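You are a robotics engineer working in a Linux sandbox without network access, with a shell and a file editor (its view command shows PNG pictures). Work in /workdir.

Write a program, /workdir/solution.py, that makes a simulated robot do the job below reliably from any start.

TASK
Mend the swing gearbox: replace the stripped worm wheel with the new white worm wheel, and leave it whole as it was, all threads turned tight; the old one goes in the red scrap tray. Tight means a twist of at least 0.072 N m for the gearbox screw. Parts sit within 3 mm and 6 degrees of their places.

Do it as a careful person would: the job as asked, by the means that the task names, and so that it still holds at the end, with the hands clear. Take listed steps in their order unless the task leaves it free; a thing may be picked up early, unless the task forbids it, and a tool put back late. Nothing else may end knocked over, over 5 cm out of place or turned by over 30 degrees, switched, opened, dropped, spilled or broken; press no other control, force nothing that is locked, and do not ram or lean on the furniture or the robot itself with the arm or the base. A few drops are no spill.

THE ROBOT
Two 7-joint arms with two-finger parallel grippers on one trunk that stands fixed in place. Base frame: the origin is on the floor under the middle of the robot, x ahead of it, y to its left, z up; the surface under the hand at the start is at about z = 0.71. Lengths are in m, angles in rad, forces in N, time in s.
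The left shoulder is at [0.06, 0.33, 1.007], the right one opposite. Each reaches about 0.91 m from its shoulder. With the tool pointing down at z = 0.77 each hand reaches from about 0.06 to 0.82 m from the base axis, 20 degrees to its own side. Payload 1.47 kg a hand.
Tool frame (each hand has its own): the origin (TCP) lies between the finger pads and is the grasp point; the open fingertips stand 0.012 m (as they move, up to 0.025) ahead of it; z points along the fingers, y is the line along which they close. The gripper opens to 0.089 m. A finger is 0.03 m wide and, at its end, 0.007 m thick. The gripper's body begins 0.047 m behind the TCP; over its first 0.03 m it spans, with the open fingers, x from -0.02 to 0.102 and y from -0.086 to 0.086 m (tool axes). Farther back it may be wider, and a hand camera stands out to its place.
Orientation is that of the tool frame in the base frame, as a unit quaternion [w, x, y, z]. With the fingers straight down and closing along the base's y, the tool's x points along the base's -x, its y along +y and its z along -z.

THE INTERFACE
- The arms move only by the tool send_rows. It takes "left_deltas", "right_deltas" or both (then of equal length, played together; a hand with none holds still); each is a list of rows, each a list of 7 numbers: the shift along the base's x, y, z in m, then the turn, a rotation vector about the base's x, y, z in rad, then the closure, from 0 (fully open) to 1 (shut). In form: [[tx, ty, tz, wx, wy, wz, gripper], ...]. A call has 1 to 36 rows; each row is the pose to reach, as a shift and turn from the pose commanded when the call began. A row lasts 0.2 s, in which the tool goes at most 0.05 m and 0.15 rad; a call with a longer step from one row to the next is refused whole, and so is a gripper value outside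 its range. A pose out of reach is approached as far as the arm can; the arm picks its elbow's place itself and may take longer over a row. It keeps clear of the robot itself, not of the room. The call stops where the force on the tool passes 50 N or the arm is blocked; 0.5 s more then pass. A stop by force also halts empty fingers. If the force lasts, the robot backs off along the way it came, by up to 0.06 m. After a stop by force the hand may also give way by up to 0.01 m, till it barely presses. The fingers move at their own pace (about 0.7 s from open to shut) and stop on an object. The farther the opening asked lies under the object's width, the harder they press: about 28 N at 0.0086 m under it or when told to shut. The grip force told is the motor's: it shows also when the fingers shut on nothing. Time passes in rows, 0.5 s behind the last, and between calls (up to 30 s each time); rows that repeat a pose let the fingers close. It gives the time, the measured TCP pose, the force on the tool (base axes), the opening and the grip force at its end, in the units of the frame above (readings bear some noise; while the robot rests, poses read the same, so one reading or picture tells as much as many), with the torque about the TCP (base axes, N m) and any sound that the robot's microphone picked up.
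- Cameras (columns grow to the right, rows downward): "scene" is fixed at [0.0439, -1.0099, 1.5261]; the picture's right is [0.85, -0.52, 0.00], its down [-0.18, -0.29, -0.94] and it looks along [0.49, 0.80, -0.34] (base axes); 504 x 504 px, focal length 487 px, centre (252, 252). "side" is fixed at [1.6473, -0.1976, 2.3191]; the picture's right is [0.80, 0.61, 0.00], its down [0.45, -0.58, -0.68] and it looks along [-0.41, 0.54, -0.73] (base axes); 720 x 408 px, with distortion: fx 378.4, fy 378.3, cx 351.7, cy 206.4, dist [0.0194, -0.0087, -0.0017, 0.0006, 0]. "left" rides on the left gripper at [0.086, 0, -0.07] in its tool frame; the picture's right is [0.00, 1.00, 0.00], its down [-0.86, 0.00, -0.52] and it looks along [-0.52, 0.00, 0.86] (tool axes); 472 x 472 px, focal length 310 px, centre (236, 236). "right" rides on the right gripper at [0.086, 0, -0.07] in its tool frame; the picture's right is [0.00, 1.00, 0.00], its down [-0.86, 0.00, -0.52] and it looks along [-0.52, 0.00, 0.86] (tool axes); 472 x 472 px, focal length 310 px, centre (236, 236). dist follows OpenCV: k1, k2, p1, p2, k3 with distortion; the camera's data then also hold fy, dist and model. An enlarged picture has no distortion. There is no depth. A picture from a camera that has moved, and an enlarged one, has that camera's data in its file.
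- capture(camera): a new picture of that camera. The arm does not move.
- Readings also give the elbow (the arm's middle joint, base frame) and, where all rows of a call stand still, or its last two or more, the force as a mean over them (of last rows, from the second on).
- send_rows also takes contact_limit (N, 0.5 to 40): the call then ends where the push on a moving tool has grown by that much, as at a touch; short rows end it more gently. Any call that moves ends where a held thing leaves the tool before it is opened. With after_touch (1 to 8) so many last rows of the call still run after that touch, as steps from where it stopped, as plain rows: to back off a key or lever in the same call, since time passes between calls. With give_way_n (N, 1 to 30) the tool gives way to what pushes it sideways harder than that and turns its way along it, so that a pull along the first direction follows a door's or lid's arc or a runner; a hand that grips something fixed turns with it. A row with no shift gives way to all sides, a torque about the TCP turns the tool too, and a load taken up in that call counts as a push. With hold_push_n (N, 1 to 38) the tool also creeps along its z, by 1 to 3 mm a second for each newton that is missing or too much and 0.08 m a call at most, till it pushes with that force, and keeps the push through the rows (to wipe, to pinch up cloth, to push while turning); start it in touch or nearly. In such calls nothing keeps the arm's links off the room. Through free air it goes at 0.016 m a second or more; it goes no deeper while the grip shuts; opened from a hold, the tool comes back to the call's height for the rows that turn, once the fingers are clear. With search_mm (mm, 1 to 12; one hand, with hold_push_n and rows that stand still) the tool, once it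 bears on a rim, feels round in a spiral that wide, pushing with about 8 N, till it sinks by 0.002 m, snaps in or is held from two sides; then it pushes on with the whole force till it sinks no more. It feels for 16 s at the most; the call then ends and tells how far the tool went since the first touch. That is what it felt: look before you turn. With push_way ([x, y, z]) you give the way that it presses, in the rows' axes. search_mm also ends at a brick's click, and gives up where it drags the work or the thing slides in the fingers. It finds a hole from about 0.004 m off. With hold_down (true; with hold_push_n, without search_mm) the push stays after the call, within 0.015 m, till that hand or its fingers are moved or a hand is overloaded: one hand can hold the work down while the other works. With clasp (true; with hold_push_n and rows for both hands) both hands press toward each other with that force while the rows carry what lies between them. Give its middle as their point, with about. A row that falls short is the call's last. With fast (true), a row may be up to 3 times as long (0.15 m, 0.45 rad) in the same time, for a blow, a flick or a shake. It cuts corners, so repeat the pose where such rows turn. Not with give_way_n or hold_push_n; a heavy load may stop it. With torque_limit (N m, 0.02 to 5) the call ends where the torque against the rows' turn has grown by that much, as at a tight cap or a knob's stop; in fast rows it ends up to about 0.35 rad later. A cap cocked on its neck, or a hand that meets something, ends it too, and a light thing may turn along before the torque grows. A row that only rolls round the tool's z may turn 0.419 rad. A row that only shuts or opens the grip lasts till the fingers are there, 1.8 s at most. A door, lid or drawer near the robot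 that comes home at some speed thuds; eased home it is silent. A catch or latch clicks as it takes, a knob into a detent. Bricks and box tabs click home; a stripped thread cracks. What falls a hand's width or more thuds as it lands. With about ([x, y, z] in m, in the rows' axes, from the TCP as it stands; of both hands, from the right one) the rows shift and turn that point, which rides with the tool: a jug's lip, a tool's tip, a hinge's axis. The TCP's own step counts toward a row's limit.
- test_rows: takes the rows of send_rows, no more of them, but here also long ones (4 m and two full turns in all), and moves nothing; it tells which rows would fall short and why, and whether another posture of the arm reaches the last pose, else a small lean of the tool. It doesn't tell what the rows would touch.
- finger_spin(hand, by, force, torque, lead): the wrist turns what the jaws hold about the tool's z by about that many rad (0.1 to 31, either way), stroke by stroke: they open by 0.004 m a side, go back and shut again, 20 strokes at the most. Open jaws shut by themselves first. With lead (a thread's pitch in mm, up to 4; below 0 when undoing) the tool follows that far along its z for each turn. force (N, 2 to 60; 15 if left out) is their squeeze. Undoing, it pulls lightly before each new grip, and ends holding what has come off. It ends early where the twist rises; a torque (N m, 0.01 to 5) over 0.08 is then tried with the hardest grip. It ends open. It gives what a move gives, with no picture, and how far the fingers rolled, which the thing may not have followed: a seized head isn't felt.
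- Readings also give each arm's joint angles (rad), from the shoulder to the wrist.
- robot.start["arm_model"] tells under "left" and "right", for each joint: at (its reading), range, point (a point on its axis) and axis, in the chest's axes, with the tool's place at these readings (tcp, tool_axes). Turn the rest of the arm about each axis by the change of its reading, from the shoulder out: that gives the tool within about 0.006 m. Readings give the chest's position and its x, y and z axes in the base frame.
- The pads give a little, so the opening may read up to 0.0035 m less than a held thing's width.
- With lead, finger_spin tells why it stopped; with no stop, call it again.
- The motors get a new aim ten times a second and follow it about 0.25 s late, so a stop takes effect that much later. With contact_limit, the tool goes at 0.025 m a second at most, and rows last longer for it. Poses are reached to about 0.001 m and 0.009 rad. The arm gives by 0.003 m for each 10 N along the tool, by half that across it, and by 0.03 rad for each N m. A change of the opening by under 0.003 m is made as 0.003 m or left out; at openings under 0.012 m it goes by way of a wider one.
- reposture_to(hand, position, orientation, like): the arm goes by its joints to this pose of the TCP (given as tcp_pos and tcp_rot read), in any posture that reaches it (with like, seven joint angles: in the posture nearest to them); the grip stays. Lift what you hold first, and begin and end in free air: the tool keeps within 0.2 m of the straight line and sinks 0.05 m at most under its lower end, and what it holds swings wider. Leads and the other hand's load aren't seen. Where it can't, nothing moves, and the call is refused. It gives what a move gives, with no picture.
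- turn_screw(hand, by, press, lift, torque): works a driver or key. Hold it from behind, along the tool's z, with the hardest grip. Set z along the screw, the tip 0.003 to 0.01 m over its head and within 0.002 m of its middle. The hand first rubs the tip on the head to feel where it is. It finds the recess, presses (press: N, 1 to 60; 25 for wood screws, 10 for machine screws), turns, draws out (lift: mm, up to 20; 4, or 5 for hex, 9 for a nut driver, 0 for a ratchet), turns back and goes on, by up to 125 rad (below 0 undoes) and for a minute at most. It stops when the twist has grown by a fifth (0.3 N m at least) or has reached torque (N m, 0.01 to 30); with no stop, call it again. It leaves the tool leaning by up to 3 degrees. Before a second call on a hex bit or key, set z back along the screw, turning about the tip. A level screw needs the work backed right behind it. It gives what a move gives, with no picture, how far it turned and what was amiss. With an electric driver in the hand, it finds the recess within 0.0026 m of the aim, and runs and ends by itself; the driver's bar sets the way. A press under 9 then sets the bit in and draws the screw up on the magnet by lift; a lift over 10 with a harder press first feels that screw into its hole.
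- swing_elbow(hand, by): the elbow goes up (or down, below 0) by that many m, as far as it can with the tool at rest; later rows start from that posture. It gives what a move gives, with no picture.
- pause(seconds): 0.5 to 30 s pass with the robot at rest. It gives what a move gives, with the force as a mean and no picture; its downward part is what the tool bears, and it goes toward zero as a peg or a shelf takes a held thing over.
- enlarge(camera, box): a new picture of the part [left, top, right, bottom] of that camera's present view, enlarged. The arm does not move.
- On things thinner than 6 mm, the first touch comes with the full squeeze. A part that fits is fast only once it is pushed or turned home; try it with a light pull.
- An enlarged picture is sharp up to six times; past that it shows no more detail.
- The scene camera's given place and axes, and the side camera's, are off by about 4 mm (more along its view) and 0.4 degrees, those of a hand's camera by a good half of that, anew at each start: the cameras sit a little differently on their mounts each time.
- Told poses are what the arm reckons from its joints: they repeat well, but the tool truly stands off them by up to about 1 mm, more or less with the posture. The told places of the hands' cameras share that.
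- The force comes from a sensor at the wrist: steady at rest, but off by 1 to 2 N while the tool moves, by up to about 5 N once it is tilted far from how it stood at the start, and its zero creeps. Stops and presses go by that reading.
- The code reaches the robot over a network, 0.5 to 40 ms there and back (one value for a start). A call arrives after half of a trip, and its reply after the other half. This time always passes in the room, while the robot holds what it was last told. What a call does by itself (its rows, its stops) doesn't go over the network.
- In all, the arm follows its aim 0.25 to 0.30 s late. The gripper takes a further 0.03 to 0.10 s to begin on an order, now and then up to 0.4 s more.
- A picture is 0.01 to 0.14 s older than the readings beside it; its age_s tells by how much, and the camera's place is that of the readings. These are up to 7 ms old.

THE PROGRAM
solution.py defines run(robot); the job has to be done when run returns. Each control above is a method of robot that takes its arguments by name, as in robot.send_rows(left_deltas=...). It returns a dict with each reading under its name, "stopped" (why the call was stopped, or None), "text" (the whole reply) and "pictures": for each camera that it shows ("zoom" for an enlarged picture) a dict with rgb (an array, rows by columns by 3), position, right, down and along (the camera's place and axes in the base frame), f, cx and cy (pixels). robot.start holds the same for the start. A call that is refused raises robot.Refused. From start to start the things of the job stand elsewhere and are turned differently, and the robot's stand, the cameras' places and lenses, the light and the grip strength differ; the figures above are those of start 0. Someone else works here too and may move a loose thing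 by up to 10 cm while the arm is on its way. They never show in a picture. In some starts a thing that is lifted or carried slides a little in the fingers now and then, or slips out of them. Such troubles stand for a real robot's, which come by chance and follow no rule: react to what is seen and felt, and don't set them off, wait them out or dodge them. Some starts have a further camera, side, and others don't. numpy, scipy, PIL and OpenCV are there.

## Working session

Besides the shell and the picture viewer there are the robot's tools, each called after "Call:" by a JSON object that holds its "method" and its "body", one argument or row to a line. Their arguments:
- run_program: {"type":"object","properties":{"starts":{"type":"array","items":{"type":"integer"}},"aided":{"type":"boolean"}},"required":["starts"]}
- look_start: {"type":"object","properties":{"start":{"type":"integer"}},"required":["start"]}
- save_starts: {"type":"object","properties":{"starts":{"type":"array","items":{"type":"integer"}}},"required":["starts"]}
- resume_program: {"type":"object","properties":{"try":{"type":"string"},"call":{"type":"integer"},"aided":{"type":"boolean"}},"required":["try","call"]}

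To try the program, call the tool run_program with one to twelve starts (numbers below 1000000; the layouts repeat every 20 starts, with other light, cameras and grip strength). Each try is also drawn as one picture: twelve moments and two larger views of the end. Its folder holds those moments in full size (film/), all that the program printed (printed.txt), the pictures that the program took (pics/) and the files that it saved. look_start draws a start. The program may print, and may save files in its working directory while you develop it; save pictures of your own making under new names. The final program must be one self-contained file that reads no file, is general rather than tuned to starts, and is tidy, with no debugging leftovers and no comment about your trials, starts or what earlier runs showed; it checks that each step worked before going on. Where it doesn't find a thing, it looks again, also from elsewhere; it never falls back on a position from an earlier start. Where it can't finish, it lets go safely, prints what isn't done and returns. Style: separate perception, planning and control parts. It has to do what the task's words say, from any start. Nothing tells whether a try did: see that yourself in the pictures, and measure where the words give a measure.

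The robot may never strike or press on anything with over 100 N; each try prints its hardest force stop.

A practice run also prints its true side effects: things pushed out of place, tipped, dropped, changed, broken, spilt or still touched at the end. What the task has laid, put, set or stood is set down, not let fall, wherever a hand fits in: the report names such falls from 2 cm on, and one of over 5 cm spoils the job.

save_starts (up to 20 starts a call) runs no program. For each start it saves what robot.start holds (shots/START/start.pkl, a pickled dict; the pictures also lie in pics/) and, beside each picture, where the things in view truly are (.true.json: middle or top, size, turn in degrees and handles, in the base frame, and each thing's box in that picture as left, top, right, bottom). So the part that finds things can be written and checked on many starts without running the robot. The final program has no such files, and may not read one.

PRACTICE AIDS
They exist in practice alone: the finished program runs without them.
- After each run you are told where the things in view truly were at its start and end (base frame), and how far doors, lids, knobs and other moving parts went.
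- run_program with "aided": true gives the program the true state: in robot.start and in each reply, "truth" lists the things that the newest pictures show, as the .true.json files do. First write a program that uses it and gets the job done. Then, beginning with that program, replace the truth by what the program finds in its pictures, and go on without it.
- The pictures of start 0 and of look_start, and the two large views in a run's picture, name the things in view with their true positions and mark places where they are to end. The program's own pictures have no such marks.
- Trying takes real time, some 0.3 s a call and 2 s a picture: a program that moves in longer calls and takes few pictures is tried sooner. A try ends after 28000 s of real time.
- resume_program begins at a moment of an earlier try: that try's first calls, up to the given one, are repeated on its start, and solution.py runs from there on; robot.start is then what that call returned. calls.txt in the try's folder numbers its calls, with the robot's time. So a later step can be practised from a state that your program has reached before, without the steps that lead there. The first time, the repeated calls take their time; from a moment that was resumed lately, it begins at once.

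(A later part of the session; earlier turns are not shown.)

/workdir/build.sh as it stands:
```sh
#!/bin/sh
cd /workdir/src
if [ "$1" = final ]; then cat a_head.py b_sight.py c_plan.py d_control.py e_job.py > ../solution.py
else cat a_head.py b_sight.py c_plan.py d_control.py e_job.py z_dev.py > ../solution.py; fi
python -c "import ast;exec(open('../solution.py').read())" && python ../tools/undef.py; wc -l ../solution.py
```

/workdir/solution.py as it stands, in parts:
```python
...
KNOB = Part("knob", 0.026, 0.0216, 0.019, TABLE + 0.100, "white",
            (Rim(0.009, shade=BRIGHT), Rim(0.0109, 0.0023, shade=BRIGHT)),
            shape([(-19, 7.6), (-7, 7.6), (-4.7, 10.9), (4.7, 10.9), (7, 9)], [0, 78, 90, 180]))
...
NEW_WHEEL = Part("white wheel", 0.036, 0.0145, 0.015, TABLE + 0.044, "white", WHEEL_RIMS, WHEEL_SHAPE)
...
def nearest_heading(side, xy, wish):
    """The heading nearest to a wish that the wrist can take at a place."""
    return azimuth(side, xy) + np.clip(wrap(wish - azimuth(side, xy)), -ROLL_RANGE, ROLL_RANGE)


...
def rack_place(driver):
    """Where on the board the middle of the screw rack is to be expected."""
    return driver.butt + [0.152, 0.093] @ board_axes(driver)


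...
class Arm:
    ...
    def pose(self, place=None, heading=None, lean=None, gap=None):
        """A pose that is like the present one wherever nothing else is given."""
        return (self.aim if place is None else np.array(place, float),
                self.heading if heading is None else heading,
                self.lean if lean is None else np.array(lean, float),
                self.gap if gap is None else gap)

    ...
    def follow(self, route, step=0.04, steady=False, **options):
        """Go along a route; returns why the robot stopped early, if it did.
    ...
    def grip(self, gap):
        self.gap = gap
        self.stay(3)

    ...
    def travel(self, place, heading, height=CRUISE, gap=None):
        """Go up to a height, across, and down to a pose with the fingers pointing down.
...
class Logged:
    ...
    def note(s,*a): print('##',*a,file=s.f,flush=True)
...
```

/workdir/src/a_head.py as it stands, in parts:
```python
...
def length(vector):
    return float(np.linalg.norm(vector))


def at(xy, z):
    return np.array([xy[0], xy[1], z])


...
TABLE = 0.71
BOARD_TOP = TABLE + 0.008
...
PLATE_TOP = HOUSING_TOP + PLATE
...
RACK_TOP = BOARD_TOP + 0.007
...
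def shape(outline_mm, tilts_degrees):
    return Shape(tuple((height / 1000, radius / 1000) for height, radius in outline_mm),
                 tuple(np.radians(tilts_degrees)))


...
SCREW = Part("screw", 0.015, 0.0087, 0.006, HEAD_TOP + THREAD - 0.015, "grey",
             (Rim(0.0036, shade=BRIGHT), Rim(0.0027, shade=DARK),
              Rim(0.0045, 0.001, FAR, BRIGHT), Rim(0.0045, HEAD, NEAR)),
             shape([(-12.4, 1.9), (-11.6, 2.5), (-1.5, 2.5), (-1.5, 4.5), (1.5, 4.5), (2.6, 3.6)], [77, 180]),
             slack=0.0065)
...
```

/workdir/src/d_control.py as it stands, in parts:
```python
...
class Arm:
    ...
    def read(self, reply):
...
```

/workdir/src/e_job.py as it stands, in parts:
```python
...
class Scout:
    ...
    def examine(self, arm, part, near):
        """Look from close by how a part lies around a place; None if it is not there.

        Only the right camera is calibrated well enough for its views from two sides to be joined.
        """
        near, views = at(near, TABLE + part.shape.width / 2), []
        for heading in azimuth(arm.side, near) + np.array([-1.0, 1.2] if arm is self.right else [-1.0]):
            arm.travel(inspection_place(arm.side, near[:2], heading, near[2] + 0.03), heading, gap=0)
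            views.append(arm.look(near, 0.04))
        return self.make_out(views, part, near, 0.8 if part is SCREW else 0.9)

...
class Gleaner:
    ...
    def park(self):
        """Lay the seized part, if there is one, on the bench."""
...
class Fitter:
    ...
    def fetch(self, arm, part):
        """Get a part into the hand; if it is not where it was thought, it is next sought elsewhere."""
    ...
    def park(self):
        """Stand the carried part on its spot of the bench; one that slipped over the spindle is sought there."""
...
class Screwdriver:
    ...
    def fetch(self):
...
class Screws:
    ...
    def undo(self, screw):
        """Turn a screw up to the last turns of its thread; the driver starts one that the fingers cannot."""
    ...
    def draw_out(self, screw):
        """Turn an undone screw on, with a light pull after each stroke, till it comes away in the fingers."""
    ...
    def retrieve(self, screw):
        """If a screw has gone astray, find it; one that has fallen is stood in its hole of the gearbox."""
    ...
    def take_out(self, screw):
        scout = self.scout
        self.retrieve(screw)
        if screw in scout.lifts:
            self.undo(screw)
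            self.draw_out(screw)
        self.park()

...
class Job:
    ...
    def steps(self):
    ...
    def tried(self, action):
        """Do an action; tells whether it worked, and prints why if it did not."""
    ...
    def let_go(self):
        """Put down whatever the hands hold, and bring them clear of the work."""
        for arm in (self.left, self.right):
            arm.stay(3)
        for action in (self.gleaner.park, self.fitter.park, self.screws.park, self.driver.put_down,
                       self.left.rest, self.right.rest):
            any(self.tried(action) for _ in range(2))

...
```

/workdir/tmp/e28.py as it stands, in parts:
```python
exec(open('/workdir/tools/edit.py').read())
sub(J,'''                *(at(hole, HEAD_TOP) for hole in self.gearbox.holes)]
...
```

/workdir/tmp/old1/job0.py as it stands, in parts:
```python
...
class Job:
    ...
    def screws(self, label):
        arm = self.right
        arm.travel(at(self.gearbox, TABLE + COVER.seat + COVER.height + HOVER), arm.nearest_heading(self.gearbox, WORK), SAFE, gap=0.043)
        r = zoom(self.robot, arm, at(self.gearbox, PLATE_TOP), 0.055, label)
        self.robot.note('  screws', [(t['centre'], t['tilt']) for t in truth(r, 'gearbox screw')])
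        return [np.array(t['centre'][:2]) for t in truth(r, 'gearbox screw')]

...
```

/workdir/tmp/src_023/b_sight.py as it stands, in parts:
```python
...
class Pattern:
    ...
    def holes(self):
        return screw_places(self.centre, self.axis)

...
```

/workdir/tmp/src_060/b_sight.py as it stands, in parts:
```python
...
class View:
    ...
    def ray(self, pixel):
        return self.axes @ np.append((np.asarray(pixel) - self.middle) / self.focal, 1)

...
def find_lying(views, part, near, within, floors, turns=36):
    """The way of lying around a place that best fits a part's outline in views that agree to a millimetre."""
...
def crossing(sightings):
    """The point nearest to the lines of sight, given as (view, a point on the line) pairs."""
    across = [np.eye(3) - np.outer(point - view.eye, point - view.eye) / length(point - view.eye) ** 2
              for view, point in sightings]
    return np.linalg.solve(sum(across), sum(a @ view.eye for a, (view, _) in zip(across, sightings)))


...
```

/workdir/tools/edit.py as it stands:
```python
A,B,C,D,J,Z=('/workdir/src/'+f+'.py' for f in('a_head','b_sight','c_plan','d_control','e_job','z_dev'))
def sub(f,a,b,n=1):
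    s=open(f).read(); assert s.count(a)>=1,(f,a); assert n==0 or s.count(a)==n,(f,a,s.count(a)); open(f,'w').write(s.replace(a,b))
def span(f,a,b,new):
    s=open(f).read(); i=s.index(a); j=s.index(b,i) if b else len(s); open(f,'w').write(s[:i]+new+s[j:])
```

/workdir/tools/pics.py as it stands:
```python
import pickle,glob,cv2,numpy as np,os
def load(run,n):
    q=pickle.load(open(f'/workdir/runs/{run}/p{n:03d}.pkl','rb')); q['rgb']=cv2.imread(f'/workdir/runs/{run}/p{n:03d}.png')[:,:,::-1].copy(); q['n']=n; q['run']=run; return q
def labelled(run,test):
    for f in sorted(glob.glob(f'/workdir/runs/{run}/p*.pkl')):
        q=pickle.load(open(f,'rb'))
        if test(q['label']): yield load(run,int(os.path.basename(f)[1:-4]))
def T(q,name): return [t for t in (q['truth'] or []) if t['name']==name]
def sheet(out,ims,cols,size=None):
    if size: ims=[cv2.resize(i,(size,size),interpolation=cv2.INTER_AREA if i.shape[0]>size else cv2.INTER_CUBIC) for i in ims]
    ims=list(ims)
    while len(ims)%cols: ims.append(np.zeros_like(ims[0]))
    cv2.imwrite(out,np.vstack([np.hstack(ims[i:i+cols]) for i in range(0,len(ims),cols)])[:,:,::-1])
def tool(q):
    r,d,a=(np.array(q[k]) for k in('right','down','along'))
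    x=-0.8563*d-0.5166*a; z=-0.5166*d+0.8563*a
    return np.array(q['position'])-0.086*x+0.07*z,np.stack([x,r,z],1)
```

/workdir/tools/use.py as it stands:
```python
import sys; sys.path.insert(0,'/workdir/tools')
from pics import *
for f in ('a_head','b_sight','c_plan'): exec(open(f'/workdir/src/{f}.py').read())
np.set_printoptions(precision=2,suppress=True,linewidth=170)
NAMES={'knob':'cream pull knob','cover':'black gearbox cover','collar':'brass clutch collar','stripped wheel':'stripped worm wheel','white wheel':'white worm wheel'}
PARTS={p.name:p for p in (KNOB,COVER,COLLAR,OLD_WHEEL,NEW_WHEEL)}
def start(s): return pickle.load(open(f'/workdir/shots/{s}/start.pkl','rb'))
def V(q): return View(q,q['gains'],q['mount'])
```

View /workdir/tmp/g.png

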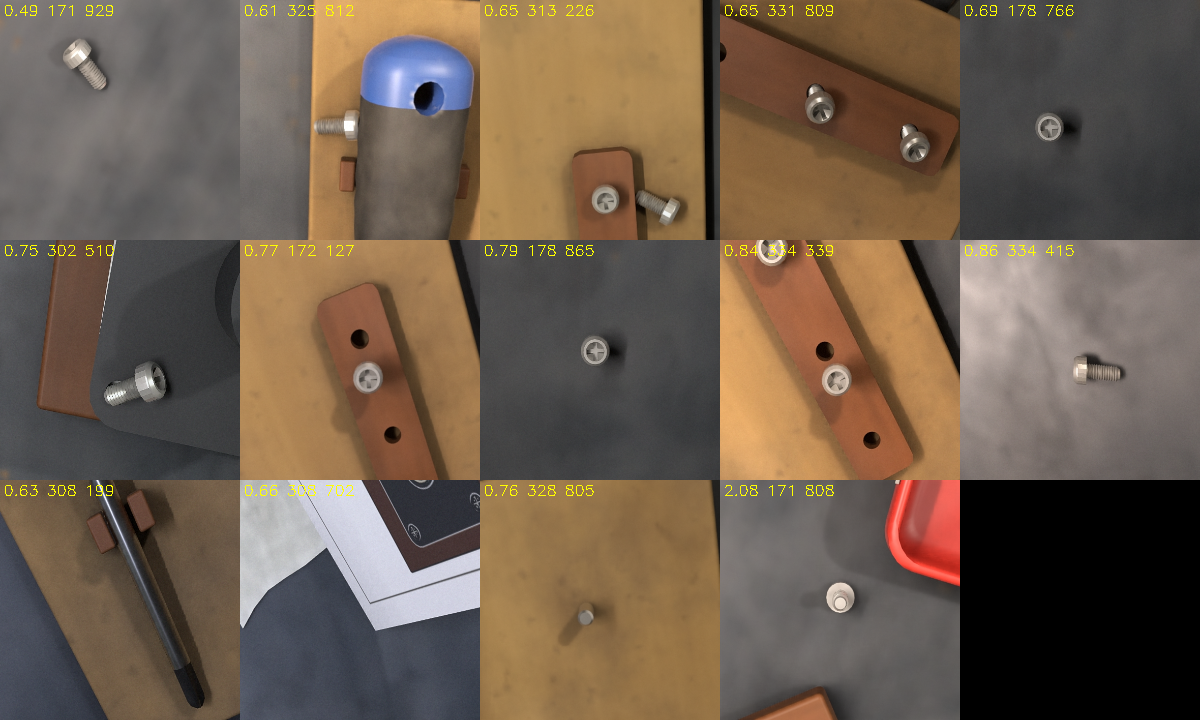

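```bash
cd /workdir && cat > tmp/e29.py <<'E'
exec(open('/workdir/tools/edit.py').read())
sub(A,'(2.6, 3.6)], [77, 180]),','(2.6, 3.6)], [0, 77, 180]),')
sub(J,'0.8 if part is SCREW else 0.9','0.72 if part is SCREW else 0.9')
E
python3 tmp/e29.py && ./build.sh && cat > tmp/sc2.py <<'E'
exec(open('/workdir/tools/use.py').read())
r=pickle.load(open('tmp/sc.pkl','rb'))
t=sorted(r[('screw','close-r','T')]); f=sorted(r[('screw','close-r','F')])
for kind,xs in (('T',t),('F',[x for x in f if 2>x[0]>0.55])):
  out=[]
  for s,run,n in xs:
    try: qs=[load(run,n-2),load(run,n)]
    except Exception: continue
    vs=[V(q) for q in qs]
    c=crossing([(v,v.eye+v.ray(np.array(q['rgb'].shape[:2])/2)) for v,q in zip(vs,qs)])
    tr=min(T(qs[1],'gearbox screw'),key=lambda t:length(np.array(t['centre'][:2])-c[:2]),default=None)
    fl={TABLE,BOARD_TOP,RACK_TOP}|({PLATE_TOP} if tr and tr['centre'][2]>0.76 else set())
    l=find_lying(vs,SCREW,at(c,TABLE+0.0045),0.016,fl)
    if kind=='F': out.append((s,round(l.score,2),round(np.degrees(l.tilt))))
    elif abs(l.score-s)>0.03 or abs(np.degrees(l.tilt)-tr['tilt'])>20: print(run,n,s,'->',round(l.score,2),round(np.degrees(l.tilt)),round(l.middle[2],4),'true',tr['centre'][2],tr['tilt'])
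print(out)
E
python3 tmp/sc2.py
```

```text
undefined [] unused ['persistent_id', 'persistent_load']
2479 ../solution.py
041_start171 929 0.49 -> 0.63 0 0.7374 true 0.713 77
049_start313 226 0.65 -> 0.69 0 0.7374 true 0.725 0
060_start331 809 0.65 -> 1.21 180 0.7276 true 0.725 26
060_start331 845 0.67 -> 1.2 180 0.7276 true 0.725 26
060_start331 791 0.68 -> 1.25 180 0.7276 true 0.725 26
041_start178 766 0.69 -> 0.69 180 0.7126 true 0.718 0
041_start178 780 0.69 -> 0.73 180 0.7206 true 0.718 0
060_start331 823 0.69 -> 1.26 180 0.7276 true 0.725 26
060_start331 867 0.71 -> 1.22 180 0.7276 true 0.725 26
041_start178 904 0.73 -> 0.85 180 0.7206 true 0.718 0
049_start302 510 0.75 -> 0.84 180 0.7793 true 0.779 66
041_start172 127 0.77 -> 1.14 0 0.7304 true 0.733 0
041_start172 175 0.77 -> 1.15 0 0.7374 true 0.732 0
041_start172 223 0.77 -> 1.1 0 0.7374 true 0.732 0
041_start172 199 0.78 -> 1.13 0 0.7374 true 0.732 0
041_start172 151 0.79 -> 1.16 0 0.7304 true 0.732 0
041_start178 865 0.79 -> 0.79 180 0.7126 true 0.718 0
060_start334 339 0.84 -> 1.15 0 0.7374 true 0.733 0
060_start334 415 0.86 -> 0.83 77 0.715 true 0.713 77
060_start334 335 0.87 -> 1.15 0 0.7374 true 0.733 0
060_start322 696 0.9 -> 0.9 180 0.7206 true 0.718 0
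053_start305 382 0.93 -> 0.94 180 0.7206 true 0.725 0
053_start305 357 0.94 -> 0.93 180 0.7206 true 0.725 0
060_start334 150 0.94 -> 1.2 0 0.7374 true 0.733 0
060_start334 146 0.99 -> 1.19 0 0.7374 true 0.733 0
060_start325 816 1.02 -> 1.0 180 0.7276 true 0.725 0
060_start322 692 1.03 -> 1.04 180 0.7126 true 0.718 0
054_start308 255 1.18 -> 1.14 77 0.715 true 0.713 77
049_start302 535 1.3 -> 1.34 77 0.715 true 0.713 77
060_start322 923 1.52 -> 1.55 77 0.715 true 0.713 77
060_start322 1069 1.53 -> 1.57 77 0.715 true 0.713 77
060_start322 1036 1.63 -> 1.66 77 0.715 true 0.713 77
060_start322 1065 1.66 -> 1.6 77 0.715 true 0.713 77
[(0.56, 0.57, 77), (0.56, 0.57, 77), (0.56, 0.39, 77), (0.56, 0.64, 0), (0.56, 0.64, 0), (0.56, 0.42, 0), (0.57, 0.64, 0), (0.58, 0.59, 77), (0.58, 0.58, 77), (0.59, 0.67, 0), (0.59, 0.67, 77), (0.6, 0.64, 77), (0.61, 0.63, 0), (0.62, 0.64, 180), (0.62, 0.61, 180), (0.62, 0.68, 77), (0.63, 0.68, 77), (0.65, 0.89, 77), (0.66, 0.71, 77), (0.66, 0.47, 77), (0.67, 0.67, 77), (0.67, 0.67, 77), (0.68, 0.69, 77), (0.7, 0.87, 0), (0.7, 0.7, 77), (0.71, 0.71, 77), (0.74, 0.77, 0), (0.76, 0.79, 77), (0.77, 0.77, 77), (0.79, 0.79, 77), (0.83, 0.91, 0)]
```

```bash
cd /workdir && sed -i 's/0.72 if part is SCREW/0.7 if part is SCREW/' src/e_job.py && cat > tmp/x12.py <<'E'
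NAMES={'knob':'cream pull knob','cover':'black gearbox cover','collar':'brass clutch collar','stripped wheel':'stripped worm wheel','white wheel':'white worm wheel','screw':'gearbox screw'}
ATTEMPTS=6
def let_fall(job,xy,way,z):
    arm=job.right; arm.travel(at(xy-0.04*way,z),nearest_heading('right',xy,arm.heading))
    arm.follow([arm.pose(at(xy-0.02*way,z)),arm.pose(at(xy,z),gap=0.06),arm.pose(at(xy+0.01*way,z),gap=0.06)]); arm.grip(0)
def experiment(job,robot):
    attempt=lambda f: any(job.tried(f) or job.let_go() for _ in range(ATTEMPTS))
    sc=job.scout; rng=np.random.default_rng(int(1e4*robot.start['left_tcp_pos'][0]))
    job.run(job.steps()[:3])
    for part in (NEW_WHEEL,KNOB):
        if attempt(lambda: job.fitter.fetch(job.right,part)):
            d=sc.spots[part]-sc.gearbox.centre
            let_fall(job,sc.gearbox.centre+rng.uniform(0.4,1)*d,d/length(d),0.87); job.let_go()
            robot.note('DROPPED',part.name); n=robot.n
            ok=attempt(lambda: (job.fitter.fetch(job.right,part),job.fitter.park()))
            print(part.name,'recovered' if ok else 'LOST',n,robot.n,[(t['centre'],t['tilt']) for t in robot.truth if t['name']==NAMES[part.name]])
            if not ok: del sc.loose[part]
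    for k in (0,1,2):
        if attempt(lambda: (job.screws.retrieve(k),job.screws.undo(k),job.screws.draw_out(k)) if k not in sc.racked else 0) and k not in sc.racked:
            d=rack_place(sc.cradle)-sc.gearbox.holes[k]
            let_fall(job,sc.gearbox.holes[k]+rng.uniform(0.3,0.95)*d,d/length(d),0.9); job.let_go()
        n=robot.n
        ok=attempt(lambda: job.screws.take_out(k)); print('screw',k,ok,n,robot.n)
        if not ok: sc.loose.pop(SCREW,0)
    return True
E
./build.sh; cat tmp/x12.py >> solution.py
```

```text
undefined [] unused ['persistent_id', 'persistent_load']
2479 ../solution.py
```

Call:
{"method": "run_program", "body": {
  "starts": [340,342,343,345,348,351,354,356],
  "aided": true
}}

```text
start 340: the program ran to its end; ended at 3156 s after 2006 calls; force stops 0; side effects: none; picture: runs/061_start340/film.png
truly, at the start (base frame, m): pedestal fan motor middle [0.497, -0.101, 0.766], turned -88.0 degrees; white worm wheel middle [0.536, -0.286, 0.736], turned 135.0 degrees; black gearbox cover middle [0.498, -0.151, 0.788], turned -88.0 degrees; gearbox screw middle [0.466, -0.122, 0.773], turned -88.0 degrees; gearbox screw middle [0.468, -0.182, 0.773], turned -88.0 degrees; gearbox screw middle [0.53, -0.18, 0.773], turned -88.0 degrees; cream pull knob middle [0.498, -0.151, 0.823], turned -88.0 degrees; gear scrap top [0.509, 0.087, 0.714], turned -80.0 degrees; red scrap tray middle [0.509, 0.087, 0.722], turned -80.0 degrees; gearbox leaflet middle [0.706, -0.098, 0.844], turned -90.0 degrees; copper wire middle [0.63, 0.333, 0.718]; blue screwdriver middle [0.467, -0.34, 0.733], turned -90.0 degrees; gear board middle [0.515, -0.34, 0.721], turned -90.0 degrees
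truly, at the end (base frame, m): pedestal fan motor middle [0.496, -0.101, 0.766], turned -89.0 degrees; white worm wheel middle [0.389, 0.048, 0.728], turned 14.0 degrees; black gearbox cover middle [0.497, -0.151, 0.788], turned -89.0 degrees; gearbox screw middle [0.476, -0.366, 0.725], turned 176.0 degrees; cream pull knob middle [0.383, -0.309, 0.723], turned 94.0 degrees; gear scrap top [0.509, 0.087, 0.714], turned -80.0 degrees; blue screwdriver middle [0.467, -0.34, 0.733], turned -90.0 degrees; gear board middle [0.515, -0.34, 0.721], turned -90.0 degrees; wire spool middle [0.35, 0.794, 0.785], turned -90.0 degrees; copper wire middle [0.63, 0.334, 0.718]
truly, parts that move: red side cutters handle turns from 0 (shut) to 38 (open) degrees: -0 at the start, -0 to -0 on the way, 0 at the end; orange side cutters handle turns from 0 (shut) to 38 (open) degrees: 0 at the start, 0 to 0 on the way, 0 at the end
call 47 experiment>remove>park>set_down>travel[white wheel]: what the right hand held has slipped from it
The gearbox is mended.
white wheel recovered 142 197 [([0.389, 0.048, 0.728], 0)]
knob recovered 216 292 [([0.383, -0.309, 0.723], 0)]
screw 0 True 340 438
call 526 experiment>take_out>retrieve>seize_fallen>seize>grip>stay[screw]: the fingers do not get at the fallen screw
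call 670 experiment>take_out>retrieve>seize_fallen>locate_fallen>search_fallen>search>recognise>examine[screw]: the screw is not to be seen
call 814 experiment>take_out>retrieve>seize_fallen>locate_fallen>search_fallen>search>recognise>examine[screw]: the screw is not to be seen
call 962 experiment>take_out>retrieve>seize_fallen>locate_fallen>search_fallen>search>recognise>examine[screw]: the screw is not to be seen
call 1110 experiment>take_out>retrieve>seize_fallen>locate_fallen>search_fallen>search>recognise>examine[screw]: the screw is not to be seen
call 1184 experiment>take_out>retrieve>seize_fallen>seize>travel[screw]: the right arm does not reach [ 0.184 -0.446  0.755]
screw 1 False 488 1195
call 1372 experiment>take_out>retrieve>seize_fallen>locate_fallen>search_fallen>search>recognise>examine[screw]: the screw is not to be seen
call 1518 experiment>take_out>retrieve>seize_fallen>locate_fallen>search_fallen>search>recognise>examine[screw]: the screw is not to be seen
call 1658 experiment>take_out>retrieve>seize_fallen>locate_fallen>search_fallen>search>recognise>examine[screw]: the screw is not to be seen
call 1802 experiment>take_out>retrieve>seize_fallen>locate_fallen>search_fallen>search>recognise>examine[screw]: the screw is not to be seen
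call 1873 experiment>take_out>retrieve>seize_fallen>seize>travel[screw]: the right arm does not reach [ 0.182 -0.462  0.755]
call 1996 experiment>take_out>retrieve>seize_fallen>seize>grip>stay[screw]: the fingers do not get at the fallen screw
screw 2 False 1242 2006
calls 2006 cpu 730

start 342: the program ran to its end; ended at 3476 s after 2445 calls; force stops 0; side effects: gear wheel on the floor; picture: runs/061_start342/film.png
truly, at the start (base frame, m): pedestal fan motor middle [0.529, 0.009, 0.766], turned -91.0 degrees; white worm wheel middle [0.673, -0.203, 0.736], turned -73.0 degrees; black gearbox cover middle [0.528, -0.041, 0.788], turned -91.0 degrees; gearbox screw middle [0.498, -0.011, 0.773], turned -91.0 degrees; gearbox screw middle [0.497, -0.071, 0.773], turned -91.0 degrees; gearbox screw middle [0.559, -0.072, 0.773], turned -91.0 degrees; cream pull knob middle [0.528, -0.041, 0.823], turned -91.0 degrees; gear scrap top [0.621, 0.181, 0.714], turned -91.0 degrees; blue screwdriver middle [0.567, -0.24, 0.733], turned -90.0 degrees; gear board middle [0.615, -0.24, 0.721], turned -90.0 degrees; red scrap tray middle [0.621, 0.181, 0.722], turned -91.0 degrees
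truly, at the end (base frame, m): pedestal fan motor middle [0.528, 0.008, 0.766], turned -92.0 degrees; white worm wheel middle [0.416, -0.349, 0.012], turned 73.0 degrees; black gearbox cover middle [0.527, -0.041, 0.788], turned -92.0 degrees; gearbox screw middle [0.625, -0.245, 0.725], turned 70.0 degrees; gearbox screw middle [0.586, -0.102, 0.713], turned 33.0 degrees; cream pull knob middle [0.299, 0.363, 0.721], turned -60.0 degrees; gear scrap top [0.621, 0.181, 0.714], turned -91.0 degrees; blue screwdriver middle [0.576, -0.248, 0.733], turned -90.0 degrees; gear board middle [0.625, -0.248, 0.721], turned -90.0 degrees
truly, parts that move: red side cutters handle turns from 0 (shut) to 38 (open) degrees: -0 at the start, -0 to -0 on the way, -0 at the end
49, 0.012], 107)]
call 935 experiment>fetch>pick_up>stand_up>locate_fallen>search_fallen>search>recognise[knob]: the knob is not to be seen
call 1051 experiment>fetch>pick_up>stand_up>locate_fallen>search_fallen>search>recognise[knob]: the knob is not to be seen
call 1162 experiment>fetch>pick_up>stand_up>locate_fallen>search_fallen>search>recognise[knob]: the knob is not to be seen
call 1274 experiment>fetch>pick_up>stand_up>locate_fallen>search_fallen>search>recognise[knob]: the knob is not to be seen
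call 1386 experiment>fetch>pick_up>stand_up>locate_fallen>search_fallen>search>recognise[knob]: the knob is not to be seen
call 1494 experiment>fetch>pick_up>stand_up>locate_fallen>search_fallen>search>recognise[knob]: the knob is not to be seen
knob LOST 835 1506 [([0.299, 0.363, 0.721], 90)]
call 1791 experiment>take_out>park>insert>feel_in>rise[knob]: a screw does not go into its hole
call 1924 experiment>let_go>park>insert>feel_in>rise[knob]: a screw does not go into its hole
call 2055 experiment>let_go>park>insert>feel_in>rise[knob]: a screw does not go into its hole
screw 0 True 1555 2073
call 2156 experiment>take_out>retrieve>lean_heading>raise_elbow>arrange[knob]: there is no room to turn a fallen part over
call 2186 experiment>take_out>retrieve>is_in_hole>inspect_rack>sight[knob]: the screw rack is not to be seen
call 2206 experiment>take_out>retrieve>is_in_hole>inspect_rack>sight[knob]: the screw rack is not to be seen
call 2226 experiment>take_out>retrieve>is_in_hole>inspect_rack>sight[knob]: the screw rack is not to be seen
call 2246 experiment>take_out>retrieve>is_in_hole>inspect_rack>sight[knob]: the screw rack is not to be seen
call 2266 experiment>take_out>retrieve>is_in_hole>inspect_rack>sight[knob]: the screw rack is not to be seen
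screw 1 False 2121 2276
call 2335 experiment>take_out>retrieve>is_in_hole>inspect_rack>sight[knob]: the screw rack is not to be seen
call 2355 experiment>take_out>retrieve>is_in_hole>inspect_rack>sight[knob]: the screw rack is not to be seen
call 2375 experiment>take_out>retrieve>is_in_hole>inspect_rack>sight[knob]: the screw rack is not to be seen
call 2395 experiment>take_out>retrieve>is_in_hole>inspect_rack>sight[knob]: the screw rack is not to be seen
call 2415 experiment>take_out>retrieve>is_in_hole>inspect_rack>sight[knob]: the screw rack is not to be seen
call 2435 experiment>take_out>retrieve>is_in_hole>inspect_rack>sight[knob]: the screw rack is not to be seen
screw 2 False 2325 2445
calls 2445 cpu 685

start 343: the program ran to its end; ended at 2240 s after 1440 calls; force stops 0; side effects: none; picture: runs/061_start343/film.png
truly, at the start (base frame, m): pedestal fan motor middle [0.458, -0.098, 0.766], turned -83.0 degrees; white worm wheel middle [0.616, -0.312, 0.736], turned 158.0 degrees; black gearbox cover middle [0.464, -0.148, 0.788], turned -83.0 degrees; gearbox screw middle [0.43, -0.122, 0.773], turned -83.0 degrees; gearbox screw middle [0.437, -0.181, 0.773], turned -83.0 degrees; gearbox screw middle [0.499, -0.174, 0.773], turned -83.0 degrees; cream pull knob middle [0.464, -0.148, 0.823], turned -83.0 degrees; gear scrap top [0.612, 0.05, 0.714], turned -91.0 degrees; blue screwdriver middle [0.564, -0.341, 0.733], turned -90.0 degrees; gear board middle [0.612, -0.342, 0.721], turned -90.0 degrees; red scrap tray middle [0.612, 0.05, 0.722], turned -91.0 degrees
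truly, at the end (base frame, m): pedestal fan motor middle [0.458, -0.099, 0.766], turned -84.0 degrees; white worm wheel middle [0.479, -0.055, 0.815], turned 156.0 degrees; black gearbox cover middle [0.464, -0.149, 0.788], turned -84.0 degrees; gearbox screw middle [0.572, -0.369, 0.721], turned 141.0 degrees; gearbox screw middle [0.657, -0.391, 0.725], turned -36.0 degrees; gearbox screw middle [0.656, -0.423, 0.725], turned -70.0 degrees; cream pull knob middle [0.362, -0.331, 0.723], turned -46.0 degrees; gear scrap top [0.612, 0.05, 0.714], turned -91.0 degrees; gear board middle [0.612, -0.342, 0.721], turned -90.0 degrees; blue screwdriver middle [0.564, -0.341, 0.733], turned -90.0 degrees; cotton thread middle [0.846, -0.325, 0.71]; gearbox leaflet middle [0.806, -0.098, 0.844], turned -90.0 degrees; wire spool middle [0.45, 0.794, 0.785], turned -90.0 degrees
truly, parts that move: red side cutters handle turns from 0 (shut) to 38 (open) degrees: -0 at the start, -0 to -0 on the way, -0 at the end
The gearbox is mended.
call 213 experiment>fetch>pick_up>stand_up>locate_fallen>search_fallen>search>recognise>examine[white wheel]: the white wheel is not to be seen
call 329 experiment>fetch>pick_up>stand_up>locate_fallen>search_fallen>search>recognise[white wheel]: the white wheel is not to be seen
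call 442 experiment>fetch>pick_up>stand_up>locate_fallen>search_fallen>search>recognise[white wheel]: the white wheel is not to be seen
call 573 experiment>fetch>pick_up>stand_up>locate_fallen>search_fallen>search>recognise[white wheel]: the white wheel is not to be seen
call 696 experiment>fetch>pick_up>stand_up>locate_fallen>search_fallen>search>recognise>examine[white wheel]: the white wheel is not to be seen
call 809 experiment>fetch>pick_up>stand_up>locate_fallen>search_fallen>search>recognise[white wheel]: the white wheel is not to be seen
white wheel LOST 110 820 [([0.48, -0.055, 0.815], 0)]
knob recovered 839 915 [([0.362, -0.331, 0.723], 0)]
call 999 experiment>take_out>retrieve>seize_fallen>seize>grip>stay[screw]: the fingers do not get at the fallen screw
call 1029 experiment>take_out>retrieve>seize_fallen>seize>grip>stay[screw]: the fingers do not get at the fallen screw
call 1058 experiment>take_out>retrieve>seize_fallen>seize>grip>stay[screw]: the fingers do not get at the fallen screw
call 1084 experiment>take_out>retrieve>seize_fallen>seize>travel[screw]: something is in the way of the right hand
call 1110 experiment>take_out>retrieve>seize_fallen>seize>travel[screw]: something is in the way of the right hand
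call 1136 experiment>take_out>retrieve>seize_fallen>seize>travel[screw]: something is in the way of the right hand
screw 0 False 962 1146
screw 1 True 1193 1293
screw 2 True 1342 1440
calls 1440 cpu 393

start 345: the program ran to its end; ended at 1424 s after 732 calls; force stops 0; side effects: none; picture: runs/061_start345/film.png
truly, at the start (base frame, m): pedestal fan motor middle [0.538, 0.051, 0.766], turned -95.0 degrees; white worm wheel middle [0.61, -0.142, 0.736], turned -1.0 degrees; black gearbox cover middle [0.534, 0.001, 0.788], turned -95.0 degrees; gearbox screw middle [0.506, 0.033, 0.773], turned -95.0 degrees; gearbox screw middle [0.5, -0.026, 0.773], turned -95.0 degrees; gearbox screw middle [0.562, -0.032, 0.773], turned -95.0 degrees; cream pull knob middle [0.534, 0.001, 0.823], turned -95.0 degrees; gear scrap top [0.624, 0.239, 0.714], turned -79.0 degrees; blue screwdriver middle [0.561, -0.203, 0.733], turned -92.0 degrees; gear board middle [0.609, -0.205, 0.721], turned -92.0 degrees; red scrap tray middle [0.624, 0.239, 0.722], turned -79.0 degrees; gearbox leaflet middle [0.806, 0.052, 0.844], turned -90.0 degrees
truly, at the end (base frame, m): pedestal fan motor middle [0.538, 0.05, 0.766], turned -95.0 degrees; white worm wheel middle [0.429, 0.184, 0.728], turned -110.0 degrees; black gearbox cover middle [0.534, 0.0, 0.788], turned -95.0 degrees; gearbox screw middle [0.654, -0.225, 0.725], turned 0.0 degrees; gearbox screw middle [0.653, -0.256, 0.725], turned -76.0 degrees; gearbox screw middle [0.651, -0.289, 0.725], turned -103.0 degrees; cream pull knob middle [0.378, -0.11, 0.723], turned -135.0 degrees; gear scrap top [0.624, 0.239, 0.714], turned -79.0 degrees; gear board middle [0.61, -0.205, 0.721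], turned -92.0 degrees; blue screwdriver middle [0.562, -0.203, 0.733], turned -92.0 degrees; gearbox leaflet middle [0.806, 0.052, 0.844], turned -90.0 degrees
The gearbox is mended.
white wheel recovered 114 211 [([0.429, 0.184, 0.728], 0)]
knob recovered 230 307 [([0.378, -0.11, 0.723], 0)]
screw 0 True 357 457
screw 1 True 504 582
screw 2 True 631 732
calls 732 cpu 94

start 348: the program ran to its end; ended at 1690 s after 944 calls; force stops 0; side effects: none; picture: runs/061_start348/film.png
truly, at the start (base frame, m): pedestal fan motor middle [0.462, -0.046, 0.766], turned -42.0 degrees; white worm wheel middle [0.529, -0.261, 0.736], turned 18.0 degrees; black gearbox cover middle [0.499, -0.08, 0.788], turned -42.0 degrees; gearbox screw middle [0.456, -0.083, 0.773], turned -42.0 degrees; gearbox screw middle [0.542, -0.077, 0.773], turned -42.0 degrees; cream pull knob middle [0.499, -0.08, 0.823], turned -42.0 degrees; gear scrap top [0.515, 0.133, 0.714], turned -90.0 degrees; blue screwdriver middle [0.464, -0.298, 0.733], turned -89.0 degrees; gear board middle [0.512, -0.296, 0.721], turned -89.0 degrees; red scrap tray middle [0.515, 0.133, 0.722], turned -90.0 degrees; gearbox leaflet middle [0.706, -0.048, 0.844], turned -90.0 degrees; copper wire middle [0.63, 0.383, 0.718]
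truly, at the end (base frame, m): pedestal fan motor middle [0.462, -0.048, 0.766], turned -42.0 degrees; white worm wheel middle [0.299, 0.06, 0.728], turned 30.0 degrees; black gearbox cover middle [0.499, -0.081, 0.788], turned -43.0 degrees; gearbox screw middle [0.375, -0.205, 0.713], turned 176.0 degrees; cream pull knob middle [0.405, 0.129, 0.723], turned -86.0 degrees; gear scrap top [0.515, 0.133, 0.714], turned -90.0 degrees; blue screwdriver middle [0.464, -0.297, 0.733], turned -89.0 degrees; gear board middle [0.512, -0.296, 0.721], turned -89.0 degrees; copper wire middle [0.63, 0.383, 0.718]; wire spool middle [0.35, 0.844, 0.785], turned -90.0 degrees
truly, parts that move: red side cutters handle turns from 0 (shut) to 38 (open) degrees: -0 at the start, -0 to -0 on the way, -0 at the end
The gearbox is mended.
white wheel recovered 102 201 [([0.299, 0.06, 0.728], 0)]
call 244 experiment>fetch>pick_up>stand_up>seize>grip>stay[knob]: the fingers do not get at the fallen knob
knob recovered 221 317 [([0.405, 0.129, 0.723], 0)]
screw 0 True 368 467
screw 1 True 517 635
call 724 experiment>take_out>retrieve>lean_heading>raise_elbow>arrange[knob]: there is no room to turn a fallen part over
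call 765 experiment>take_out>retrieve>lean_heading>raise_elbow>arrange[knob]: there is no room to turn a fallen part over
call 805 experiment>take_out>retrieve>lean_heading>raise_elbow>arrange[knob]: there is no room to turn a fallen part over
call 845 experiment>take_out>retrieve>lean_heading>raise_elbow>arrange[knob]: there is no room to turn a fallen part over
call 885 experiment>take_out>retrieve>lean_heading>raise_elbow>arrange[knob]: there is no room to turn a fallen part over
call 925 experiment>take_out>retrieve>lean_heading>raise_elbow>arrange[knob]: there is no room to turn a fallen part over
screw 2 False 686 944
calls 944 cpu 117

start 351: the program ran to its end; ended at 1824 s after 1012 calls; force stops 0; side effects: none; picture: runs/061_start351/film.png
truly, at the start (base frame, m): pedestal fan motor middle [0.432, -0.104, 0.766], turned -136.0 degrees; white worm wheel middle [0.582, -0.362, 0.737], turned -90.0 degrees; black gearbox cover middle [0.396, -0.138, 0.788], turned -136.0 degrees; gearbox screw middle [0.396, -0.095, 0.773], turned -136.0 degrees; gearbox screw middle [0.396, -0.182, 0.773], turned -136.0 degrees; cream pull knob middle [0.396, -0.138, 0.823], turned -136.0 degrees; gear scrap top [0.514, 0.107, 0.714], turned -83.0 degrees; blue screwdriver middle [0.467, -0.34, 0.733], turned -90.0 degrees; gear board middle [0.515, -0.34, 0.721], turned -90.0 degrees; red scrap tray middle [0.514, 0.107, 0.722], turned -83.0 degrees; gearbox leaflet middle [0.706, -0.098, 0.844], turned -90.0 degrees; copper wire middle [0.63, 0.333, 0.718]
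truly, at the end (base frame, m): pedestal fan motor middle [0.431, -0.104, 0.766], turned -136.0 degrees; white worm wheel middle [0.316, 0.152, 0.728], turned -121.0 degrees; black gearbox cover middle [0.395, -0.138, 0.788], turned -136.0 degrees; gearbox screw middle [0.292, -0.052, 0.713], turned 121.0 degrees; cream pull knob middle [0.391, 0.149, 0.723], turned 123.0 degrees; gear scrap top [0.515, 0.107, 0.714], turned -82.0 degrees; blue screwdriver middle [0.467, -0.34, 0.733], turned -90.0 degrees; gear board middle [0.515, -0.34, 0.721], turned -90.0 degrees; wire spool middle [0.35, 0.794, 0.785], turned -90.0 degrees; copper wire middle [0.63, 0.333, 0.718]
truly, parts that move: red side cutters handle turns from 0 (shut) to 38 (open) degrees: -0 at the start, -0 to -0 on the way, -0 at the end
The gearbox is mended.
call 194 experiment>fetch>pick_up>grasp>grip>stay[white wheel]: the fingers did not find the white wheel
white wheel recovered 103 257 [([0.316, 0.152, 0.728], 0)]
knob recovered 276 331 [([0.391, 0.149, 0.723], 0)]
screw 0 True 379 479
call 587 experiment>take_out>retrieve>lean_heading>raise_elbow>arrange[knob]: there is no room to turn a fallen part over
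screw 1 True 527 690
call 776 experiment>take_out>retrieve>lean_heading>can_follow[knob]: there is no room to turn a fallen part over
call 820 experiment>take_out>retrieve>lean_heading>can_follow[knob]: there is no room to turn a fallen part over
call 863 experiment>take_out>retrieve>lean_heading>can_follow[knob]: there is no room to turn a fallen part over
call 906 experiment>take_out>retrieve>lean_heading>can_follow[knob]: there is no room to turn a fallen part over
call 949 experiment>take_out>retrieve>lean_heading>can_follow[knob]: there is no room to turn a fallen part over
call 992 experiment>take_out>retrieve>lean_heading>can_follow[knob]: there is no room to turn a fallen part over
screw 2 False 736 1012
calls 1012 cpu 137

start 354: the program ran to its end; ended at 2309 s after 1405 calls; force stops 0; side effects: none; picture: runs/061_start354/film.png
truly, at the start (base frame, m): pedestal fan motor middle [0.465, -0.094, 0.766], turned -92.0 degrees; white worm wheel middle [0.574, -0.318, 0.736], turned 109.0 degrees; black gearbox cover middle [0.464, -0.144, 0.788], turned -92.0 degrees; gearbox screw middle [0.434, -0.113, 0.773], turned -92.0 degrees; gearbox screw middle [0.432, -0.173, 0.773], turned -92.0 degrees; gearbox screw middle [0.494, -0.175, 0.773], turned -92.0 degrees; cream pull knob middle [0.464, -0.144, 0.823], turned -92.0 degrees; gear scrap top [0.515, 0.109, 0.714], turned -95.0 degrees; gearbox leaflet middle [0.706, -0.098, 0.844], turned -90.0 degrees; red scrap tray middle [0.515, 0.109, 0.722], turned -95.0 degrees; blue screwdriver middle [0.467, -0.34, 0.733], turned -90.0 degrees; gear board middle [0.515, -0.34, 0.721], turned -90.0 degrees; copper wire middle [0.63, 0.333, 0.718]; work cloth middle [0.878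, 0.093, 0.711], its own corners [[0.597, 0.491, 0.712], [0.647, -0.323, 0.71], [1.125, -0.261, 0.71], [1.115, 0.475, 0.711]], 100% lying open
truly, at the end (base frame, m): pedestal fan motor middle [0.465, -0.094, 0.766], turned -92.0 degrees; white worm wheel middle [0.361, 0.049, 0.728], turned 118.0 degrees; black gearbox cover middle [0.464, -0.144, 0.788], turned -92.0 degrees; gearbox screw middle [0.562, -0.359, 0.725], turned -59.0 degrees; gearbox screw middle [0.475, -0.37, 0.725], turned -94.0 degrees; gearbox screw middle [0.563, -0.423, 0.725], turned -175.0 degrees; cream pull knob middle [0.388, -0.308, 0.723], turned -46.0 degrees; gear scrap top [0.515, 0.109, 0.714], turned -95.0 degrees; gear board middle [0.517, -0.341, 0.721], turned -90.0 degrees; blue screwdriver middle [0.469, -0.341, 0.733], turned -89.0 degrees; cotton thread middle [0.746, -0.325, 0.71]; gearbox leaflet middle [0.706, -0.098, 0.844], turned -90.0 degrees; wire spool middle [0.35, 0.794, 0.785], turned -90.0 degrees; copper wire middle [0.63, 0.333, 0.718]
truly, parts that move: red side cutters handle turns from 0 (shut) to 38 (open) degrees: -0 at the start, -0 to -0 on the way, -0 at the end
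The gearbox is mended.
white wheel recovered 113 211 [([0.361, 0.049, 0.728], 0)]
knob recovered 230 285 [([0.388, -0.308, 0.723], 0)]
screw 0 True 331 413
call 610 experiment>take_out>retrieve>seize_fallen>locate_fallen>search_fallen>search>recognise>examine[screw]: the screw is not to be seen
call 755 experiment>take_out>retrieve>seize_fallen>locate_fallen>search_fallen>search>recognise>examine[screw]: the screw is not to be seen
call 888 experiment>take_out>retrieve>seize_fallen>locate_fallen>search_fallen>search>recognise>examine[screw]: the screw is not to be seen
call 1040 experiment>take_out>retrieve>seize_fallen>locate_fallen>search_fallen>search>recognise>examine[screw]: the screw is not to be seen
call 1113 experiment>take_out>retrieve>seize_fallen>seize>travel[screw]: the right arm does not reach [ 0.184 -0.448  0.755]
call 1250 experiment>take_out>retrieve>seize_fallen>locate_fallen>search_fallen>search>recognise>examine[screw]: the screw is not to be seen
screw 1 False 464 1260
screw 2 True 1308 1405
calls 1405 cpu 437

start 356: the program ran to its end; ended at 1855 s after 1194 calls; force stops 0; side effects: none; picture: runs/061_start356/film.png
truly, at the start (base frame, m): pedestal fan motor middle [0.57, -0.002, 0.766], turned -84.0 degrees; white worm wheel middle [0.661, -0.153, 0.736], turned 6.0 degrees; black gearbox cover middle [0.576, -0.052, 0.788], turned -84.0 degrees; gearbox screw middle [0.542, -0.026, 0.773], turned -84.0 degrees; gearbox screw middle [0.548, -0.085, 0.773], turned -84.0 degrees; gearbox screw middle [0.61, -0.079, 0.773], turned -84.0 degrees; cream pull knob middle [0.576, -0.052, 0.823], turned -84.0 degrees; gear scrap top [0.619, 0.181, 0.714], turned -88.0 degrees; blue screwdriver middle [0.567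, -0.24, 0.733], turned -90.0 degrees; red scrap tray middle [0.619, 0.181, 0.722], turned -88.0 degrees; gear board middle [0.615, -0.24, 0.721], turned -90.0 degrees
truly, at the end (base frame, m): pedestal fan motor middle [0.571, -0.003, 0.766], turned -83.0 degrees; white worm wheel middle [0.091, 0.163, 0.058], turned 165.0 degrees; black gearbox cover middle [0.577, -0.052, 0.788], turned -84.0 degrees; gearbox screw middle [0.661, -0.259, 0.725], turned -142.0 degrees; gearbox screw middle [0.66, -0.291, 0.725], turned 28.0 degrees; gearbox screw middle [0.66, -0.323, 0.725], turned 79.0 degrees; cream pull knob middle [0.43, 0.08, 0.723], turned -49.0 degrees; gear scrap top [0.619, 0.181, 0.714], turned -88.0 degrees; gear board middle [0.615, -0.24, 0.721], turned -90.0 degrees; blue screwdriver middle [0.567, -0.24, 0.733], turned -90.0 degrees; cotton thread middle [0.846, -0.225, 0.71]; gearbox leaflet middle [0.806, 0.002, 0.844], turned -90.0 degrees
truly, parts that move: red side cutters handle turns from 0 (shut) to 38 (open) degrees: -0 at the start, -0 to -0 on the way, -0 at the end
The gearbox is mended.
call 193 experiment>fetch>pick_up>stand_up>locate_fallen>search_fallen>search>recognise[white wheel]: the white wheel is not to be seen
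call 282 experiment>fetch>pick_up>stand_up>locate_fallen>search_fallen>search>recognise[white wheel]: the white wheel is not to be seen
call 372 experiment>fetch>pick_up>stand_up>locate_fallen>search_fallen>search>recognise[white wheel]: the white wheel is not to be seen
call 464 experiment>fetch>pick_up>stand_up>locate_fallen>search_fallen>search>recognise[white wheel]: the white wheel is not to be seen
call 562 experiment>fetch>pick_up>stand_up>locate_fallen>search_fallen>search>recognise[white wheel]: the white wheel is not to be seen
call 646 experiment>fetch>pick_up>stand_up>locate_fallen>search_fallen>search>recognise[white wheel]: the white wheel is not to be seen
white wheel LOST 114 658 [([0.091, 0.163, 0.058], 108)]
knob recovered 678 754 [([0.43, 0.08, 0.723], 0)]
screw 0 True 805 918
screw 1 True 967 1049
screw 2 True 1097 1194
calls 1194 cpu 309
```

```bash
cd /workdir; ls tmp | grep -i "src\|final\|note" ; ls *.md *.txt 2>/dev/null; for d in runs/02[2-8]_*; do n=$(grep -c "^call" $d/printed.txt); echo "$(basename $d) $n $(grep -v '^calls' $d/printed.txt | head -2 | cut -c1-130 | tr '\n' '|')"; done | grep -v " 1 The gearbox is mended.|$" | cut -c1-260
```

```text
final_043.py
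src_023
src_027
src_031
src_034
src_039
src_041
src_043
src_049
src_052
src_060
022_start103 0 310.3 [0.4629, -0.1474, 0.8127] [0.2, -0.2, -0.2] [0.01, 0.04, 0.0] 0.0269 None []|311.0 [0.4628, -0.1474, 0.8137] [0.3, -0.1, -0.4] [0.0, 0.05, 0.0] 0.0269 None []|
023_start101 7 call 219 mount>put_on>lift_off>rise[white wheel]: the white wheel does not go down to its seat|call 240 mount>fetch>pick_up>grasp>grip>stay[white wheel]: the fingers did not find the white wheel|
023_start106 5 call 368 tighten>tighten>aim_at: a screw's head is not to be seen|call 428 tighten>tighten>aim_at: a screw's head is not to be seen|
023_start110 2 call 218 mount>put_on>lift_off>rise[collar]: the collar does not go down to its seat|The gearbox is mended.|
023_start111 5 call 22 survey>survey>inspect>sight_gearbox: two views of the gearbox do not agree|call 54 survey>survey>inspect>sight_gearbox: two views of the gearbox do not agree|
023_start113 7 call 150 remove>park>set_down>touch[stripped wheel]: there is no room on the bench to put the parts down|call 156 let_go>park>set_down>touch[stripped wheel]: there is no room on the bench to put the parts down|
023_start117 6 call 22 survey>survey>inspect>sight_gearbox: two views of the gearbox do not agree|call 153 open_cover>undo>fetch>pick_up>locate_driver>travel: the right arm stopped in row 11 (right hand): the force on the tool p|
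023_start118 7 call 59 remove>park>set_down>touch[knob]: something is in the way of the knob|call 65 let_go>park>set_down>touch[knob]: something is in the way of the knob|
024_start106 1 
025_start120 5 call 294 mount_cover>release>rise[cover]: the cover's screws do not stand upright in their holes|call 345 mount_cover>release>rise[cover]: the cover's screws do not stand upright in their holes|
025_start121 5 call 198 scrap>search_tray>search>travel[stripped wheel]: what the left hand held has slipped from it|call 239 scrap>fetch>pick_up>locate>search_part>search>recognise[stripped wheel]: the stripped wheel is not to be seen|
025_start122 6 call 274 mount_cover>seat>lift_off>rise[cover]: the cover does not go down to its seat|call 280 let_go>park>set_down>touch[cover]: something is in the way of the cover|
025_start126 5 call 310 run_down>spin>touch: the fingers do not get down around a screw's head|call 324 run_down>spin>touch: the fingers do not get down around a screw's head|
025_start131 5 call 251 mount_cover>mount>put_on>seat>lift_off>rise[cover]: the cover does not go down to its seat|call 324 mount_cover>release>rise[cover]: the cover's screws do not stand upright in their holes|
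025_start132 5 call 57 open_cover>undo>spin>touch: the fingers do not get down around a screw's head|call 71 open_cover>undo>spin>touch: the fingers do not get down around a screw's head|
025_start133 5 call 290 mount_cover>release>rise[cover]: the cover's screws do not stand upright in their holes|call 342 mount_cover>release>rise[cover]: the cover's screws do not stand upright in their holes|
025_start137 5 call 292 mount_cover>release>rise[cover]: the cover's screws do not stand upright in their holes|call 345 mount_cover>release>rise[cover]: the cover's screws do not stand upright in their holes|
025_start138 5 call 314 run_down>spin>touch: the fingers do not get down around a screw's head|call 328 run_down>spin>touch: the fingers do not get down around a screw's head|
025_start139 6 call 93 open_cover>undo>loosen>aim_at>bring_tip: what the right hand held has slipped from it|call 266 remove>fetch>pick_up>locate>search_part>search>recognise[white wheel]: the white wheel is not to be seen|
026_start120 1 
027_start120 1 
028_start120 13 call 341 put_in>inspect>sight_gearbox>sight>travel: what the right hand held has slipped from it|call 348 let_go>park>insert>travel: a screw has slipped from the hand|
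028_start122 5 call 577 mount_knob>release>rise[knob]: the knob does not snap home|call 647 mount_knob>release>rise[knob]: the knob does not snap home|
028_start131 2 call 110 take_out>undo>spin>grip>stay: the right arm stopped in row 13 (right hand): the force on the tool passed its limit at 50 |The gearbox is mended.|
028_start132 5 call 72 take_out>undo>spin>touch: the fingers do not get down around a screw's head|call 86 take_out>undo>spin>touch: the fingers do not get down around a screw's head|
```

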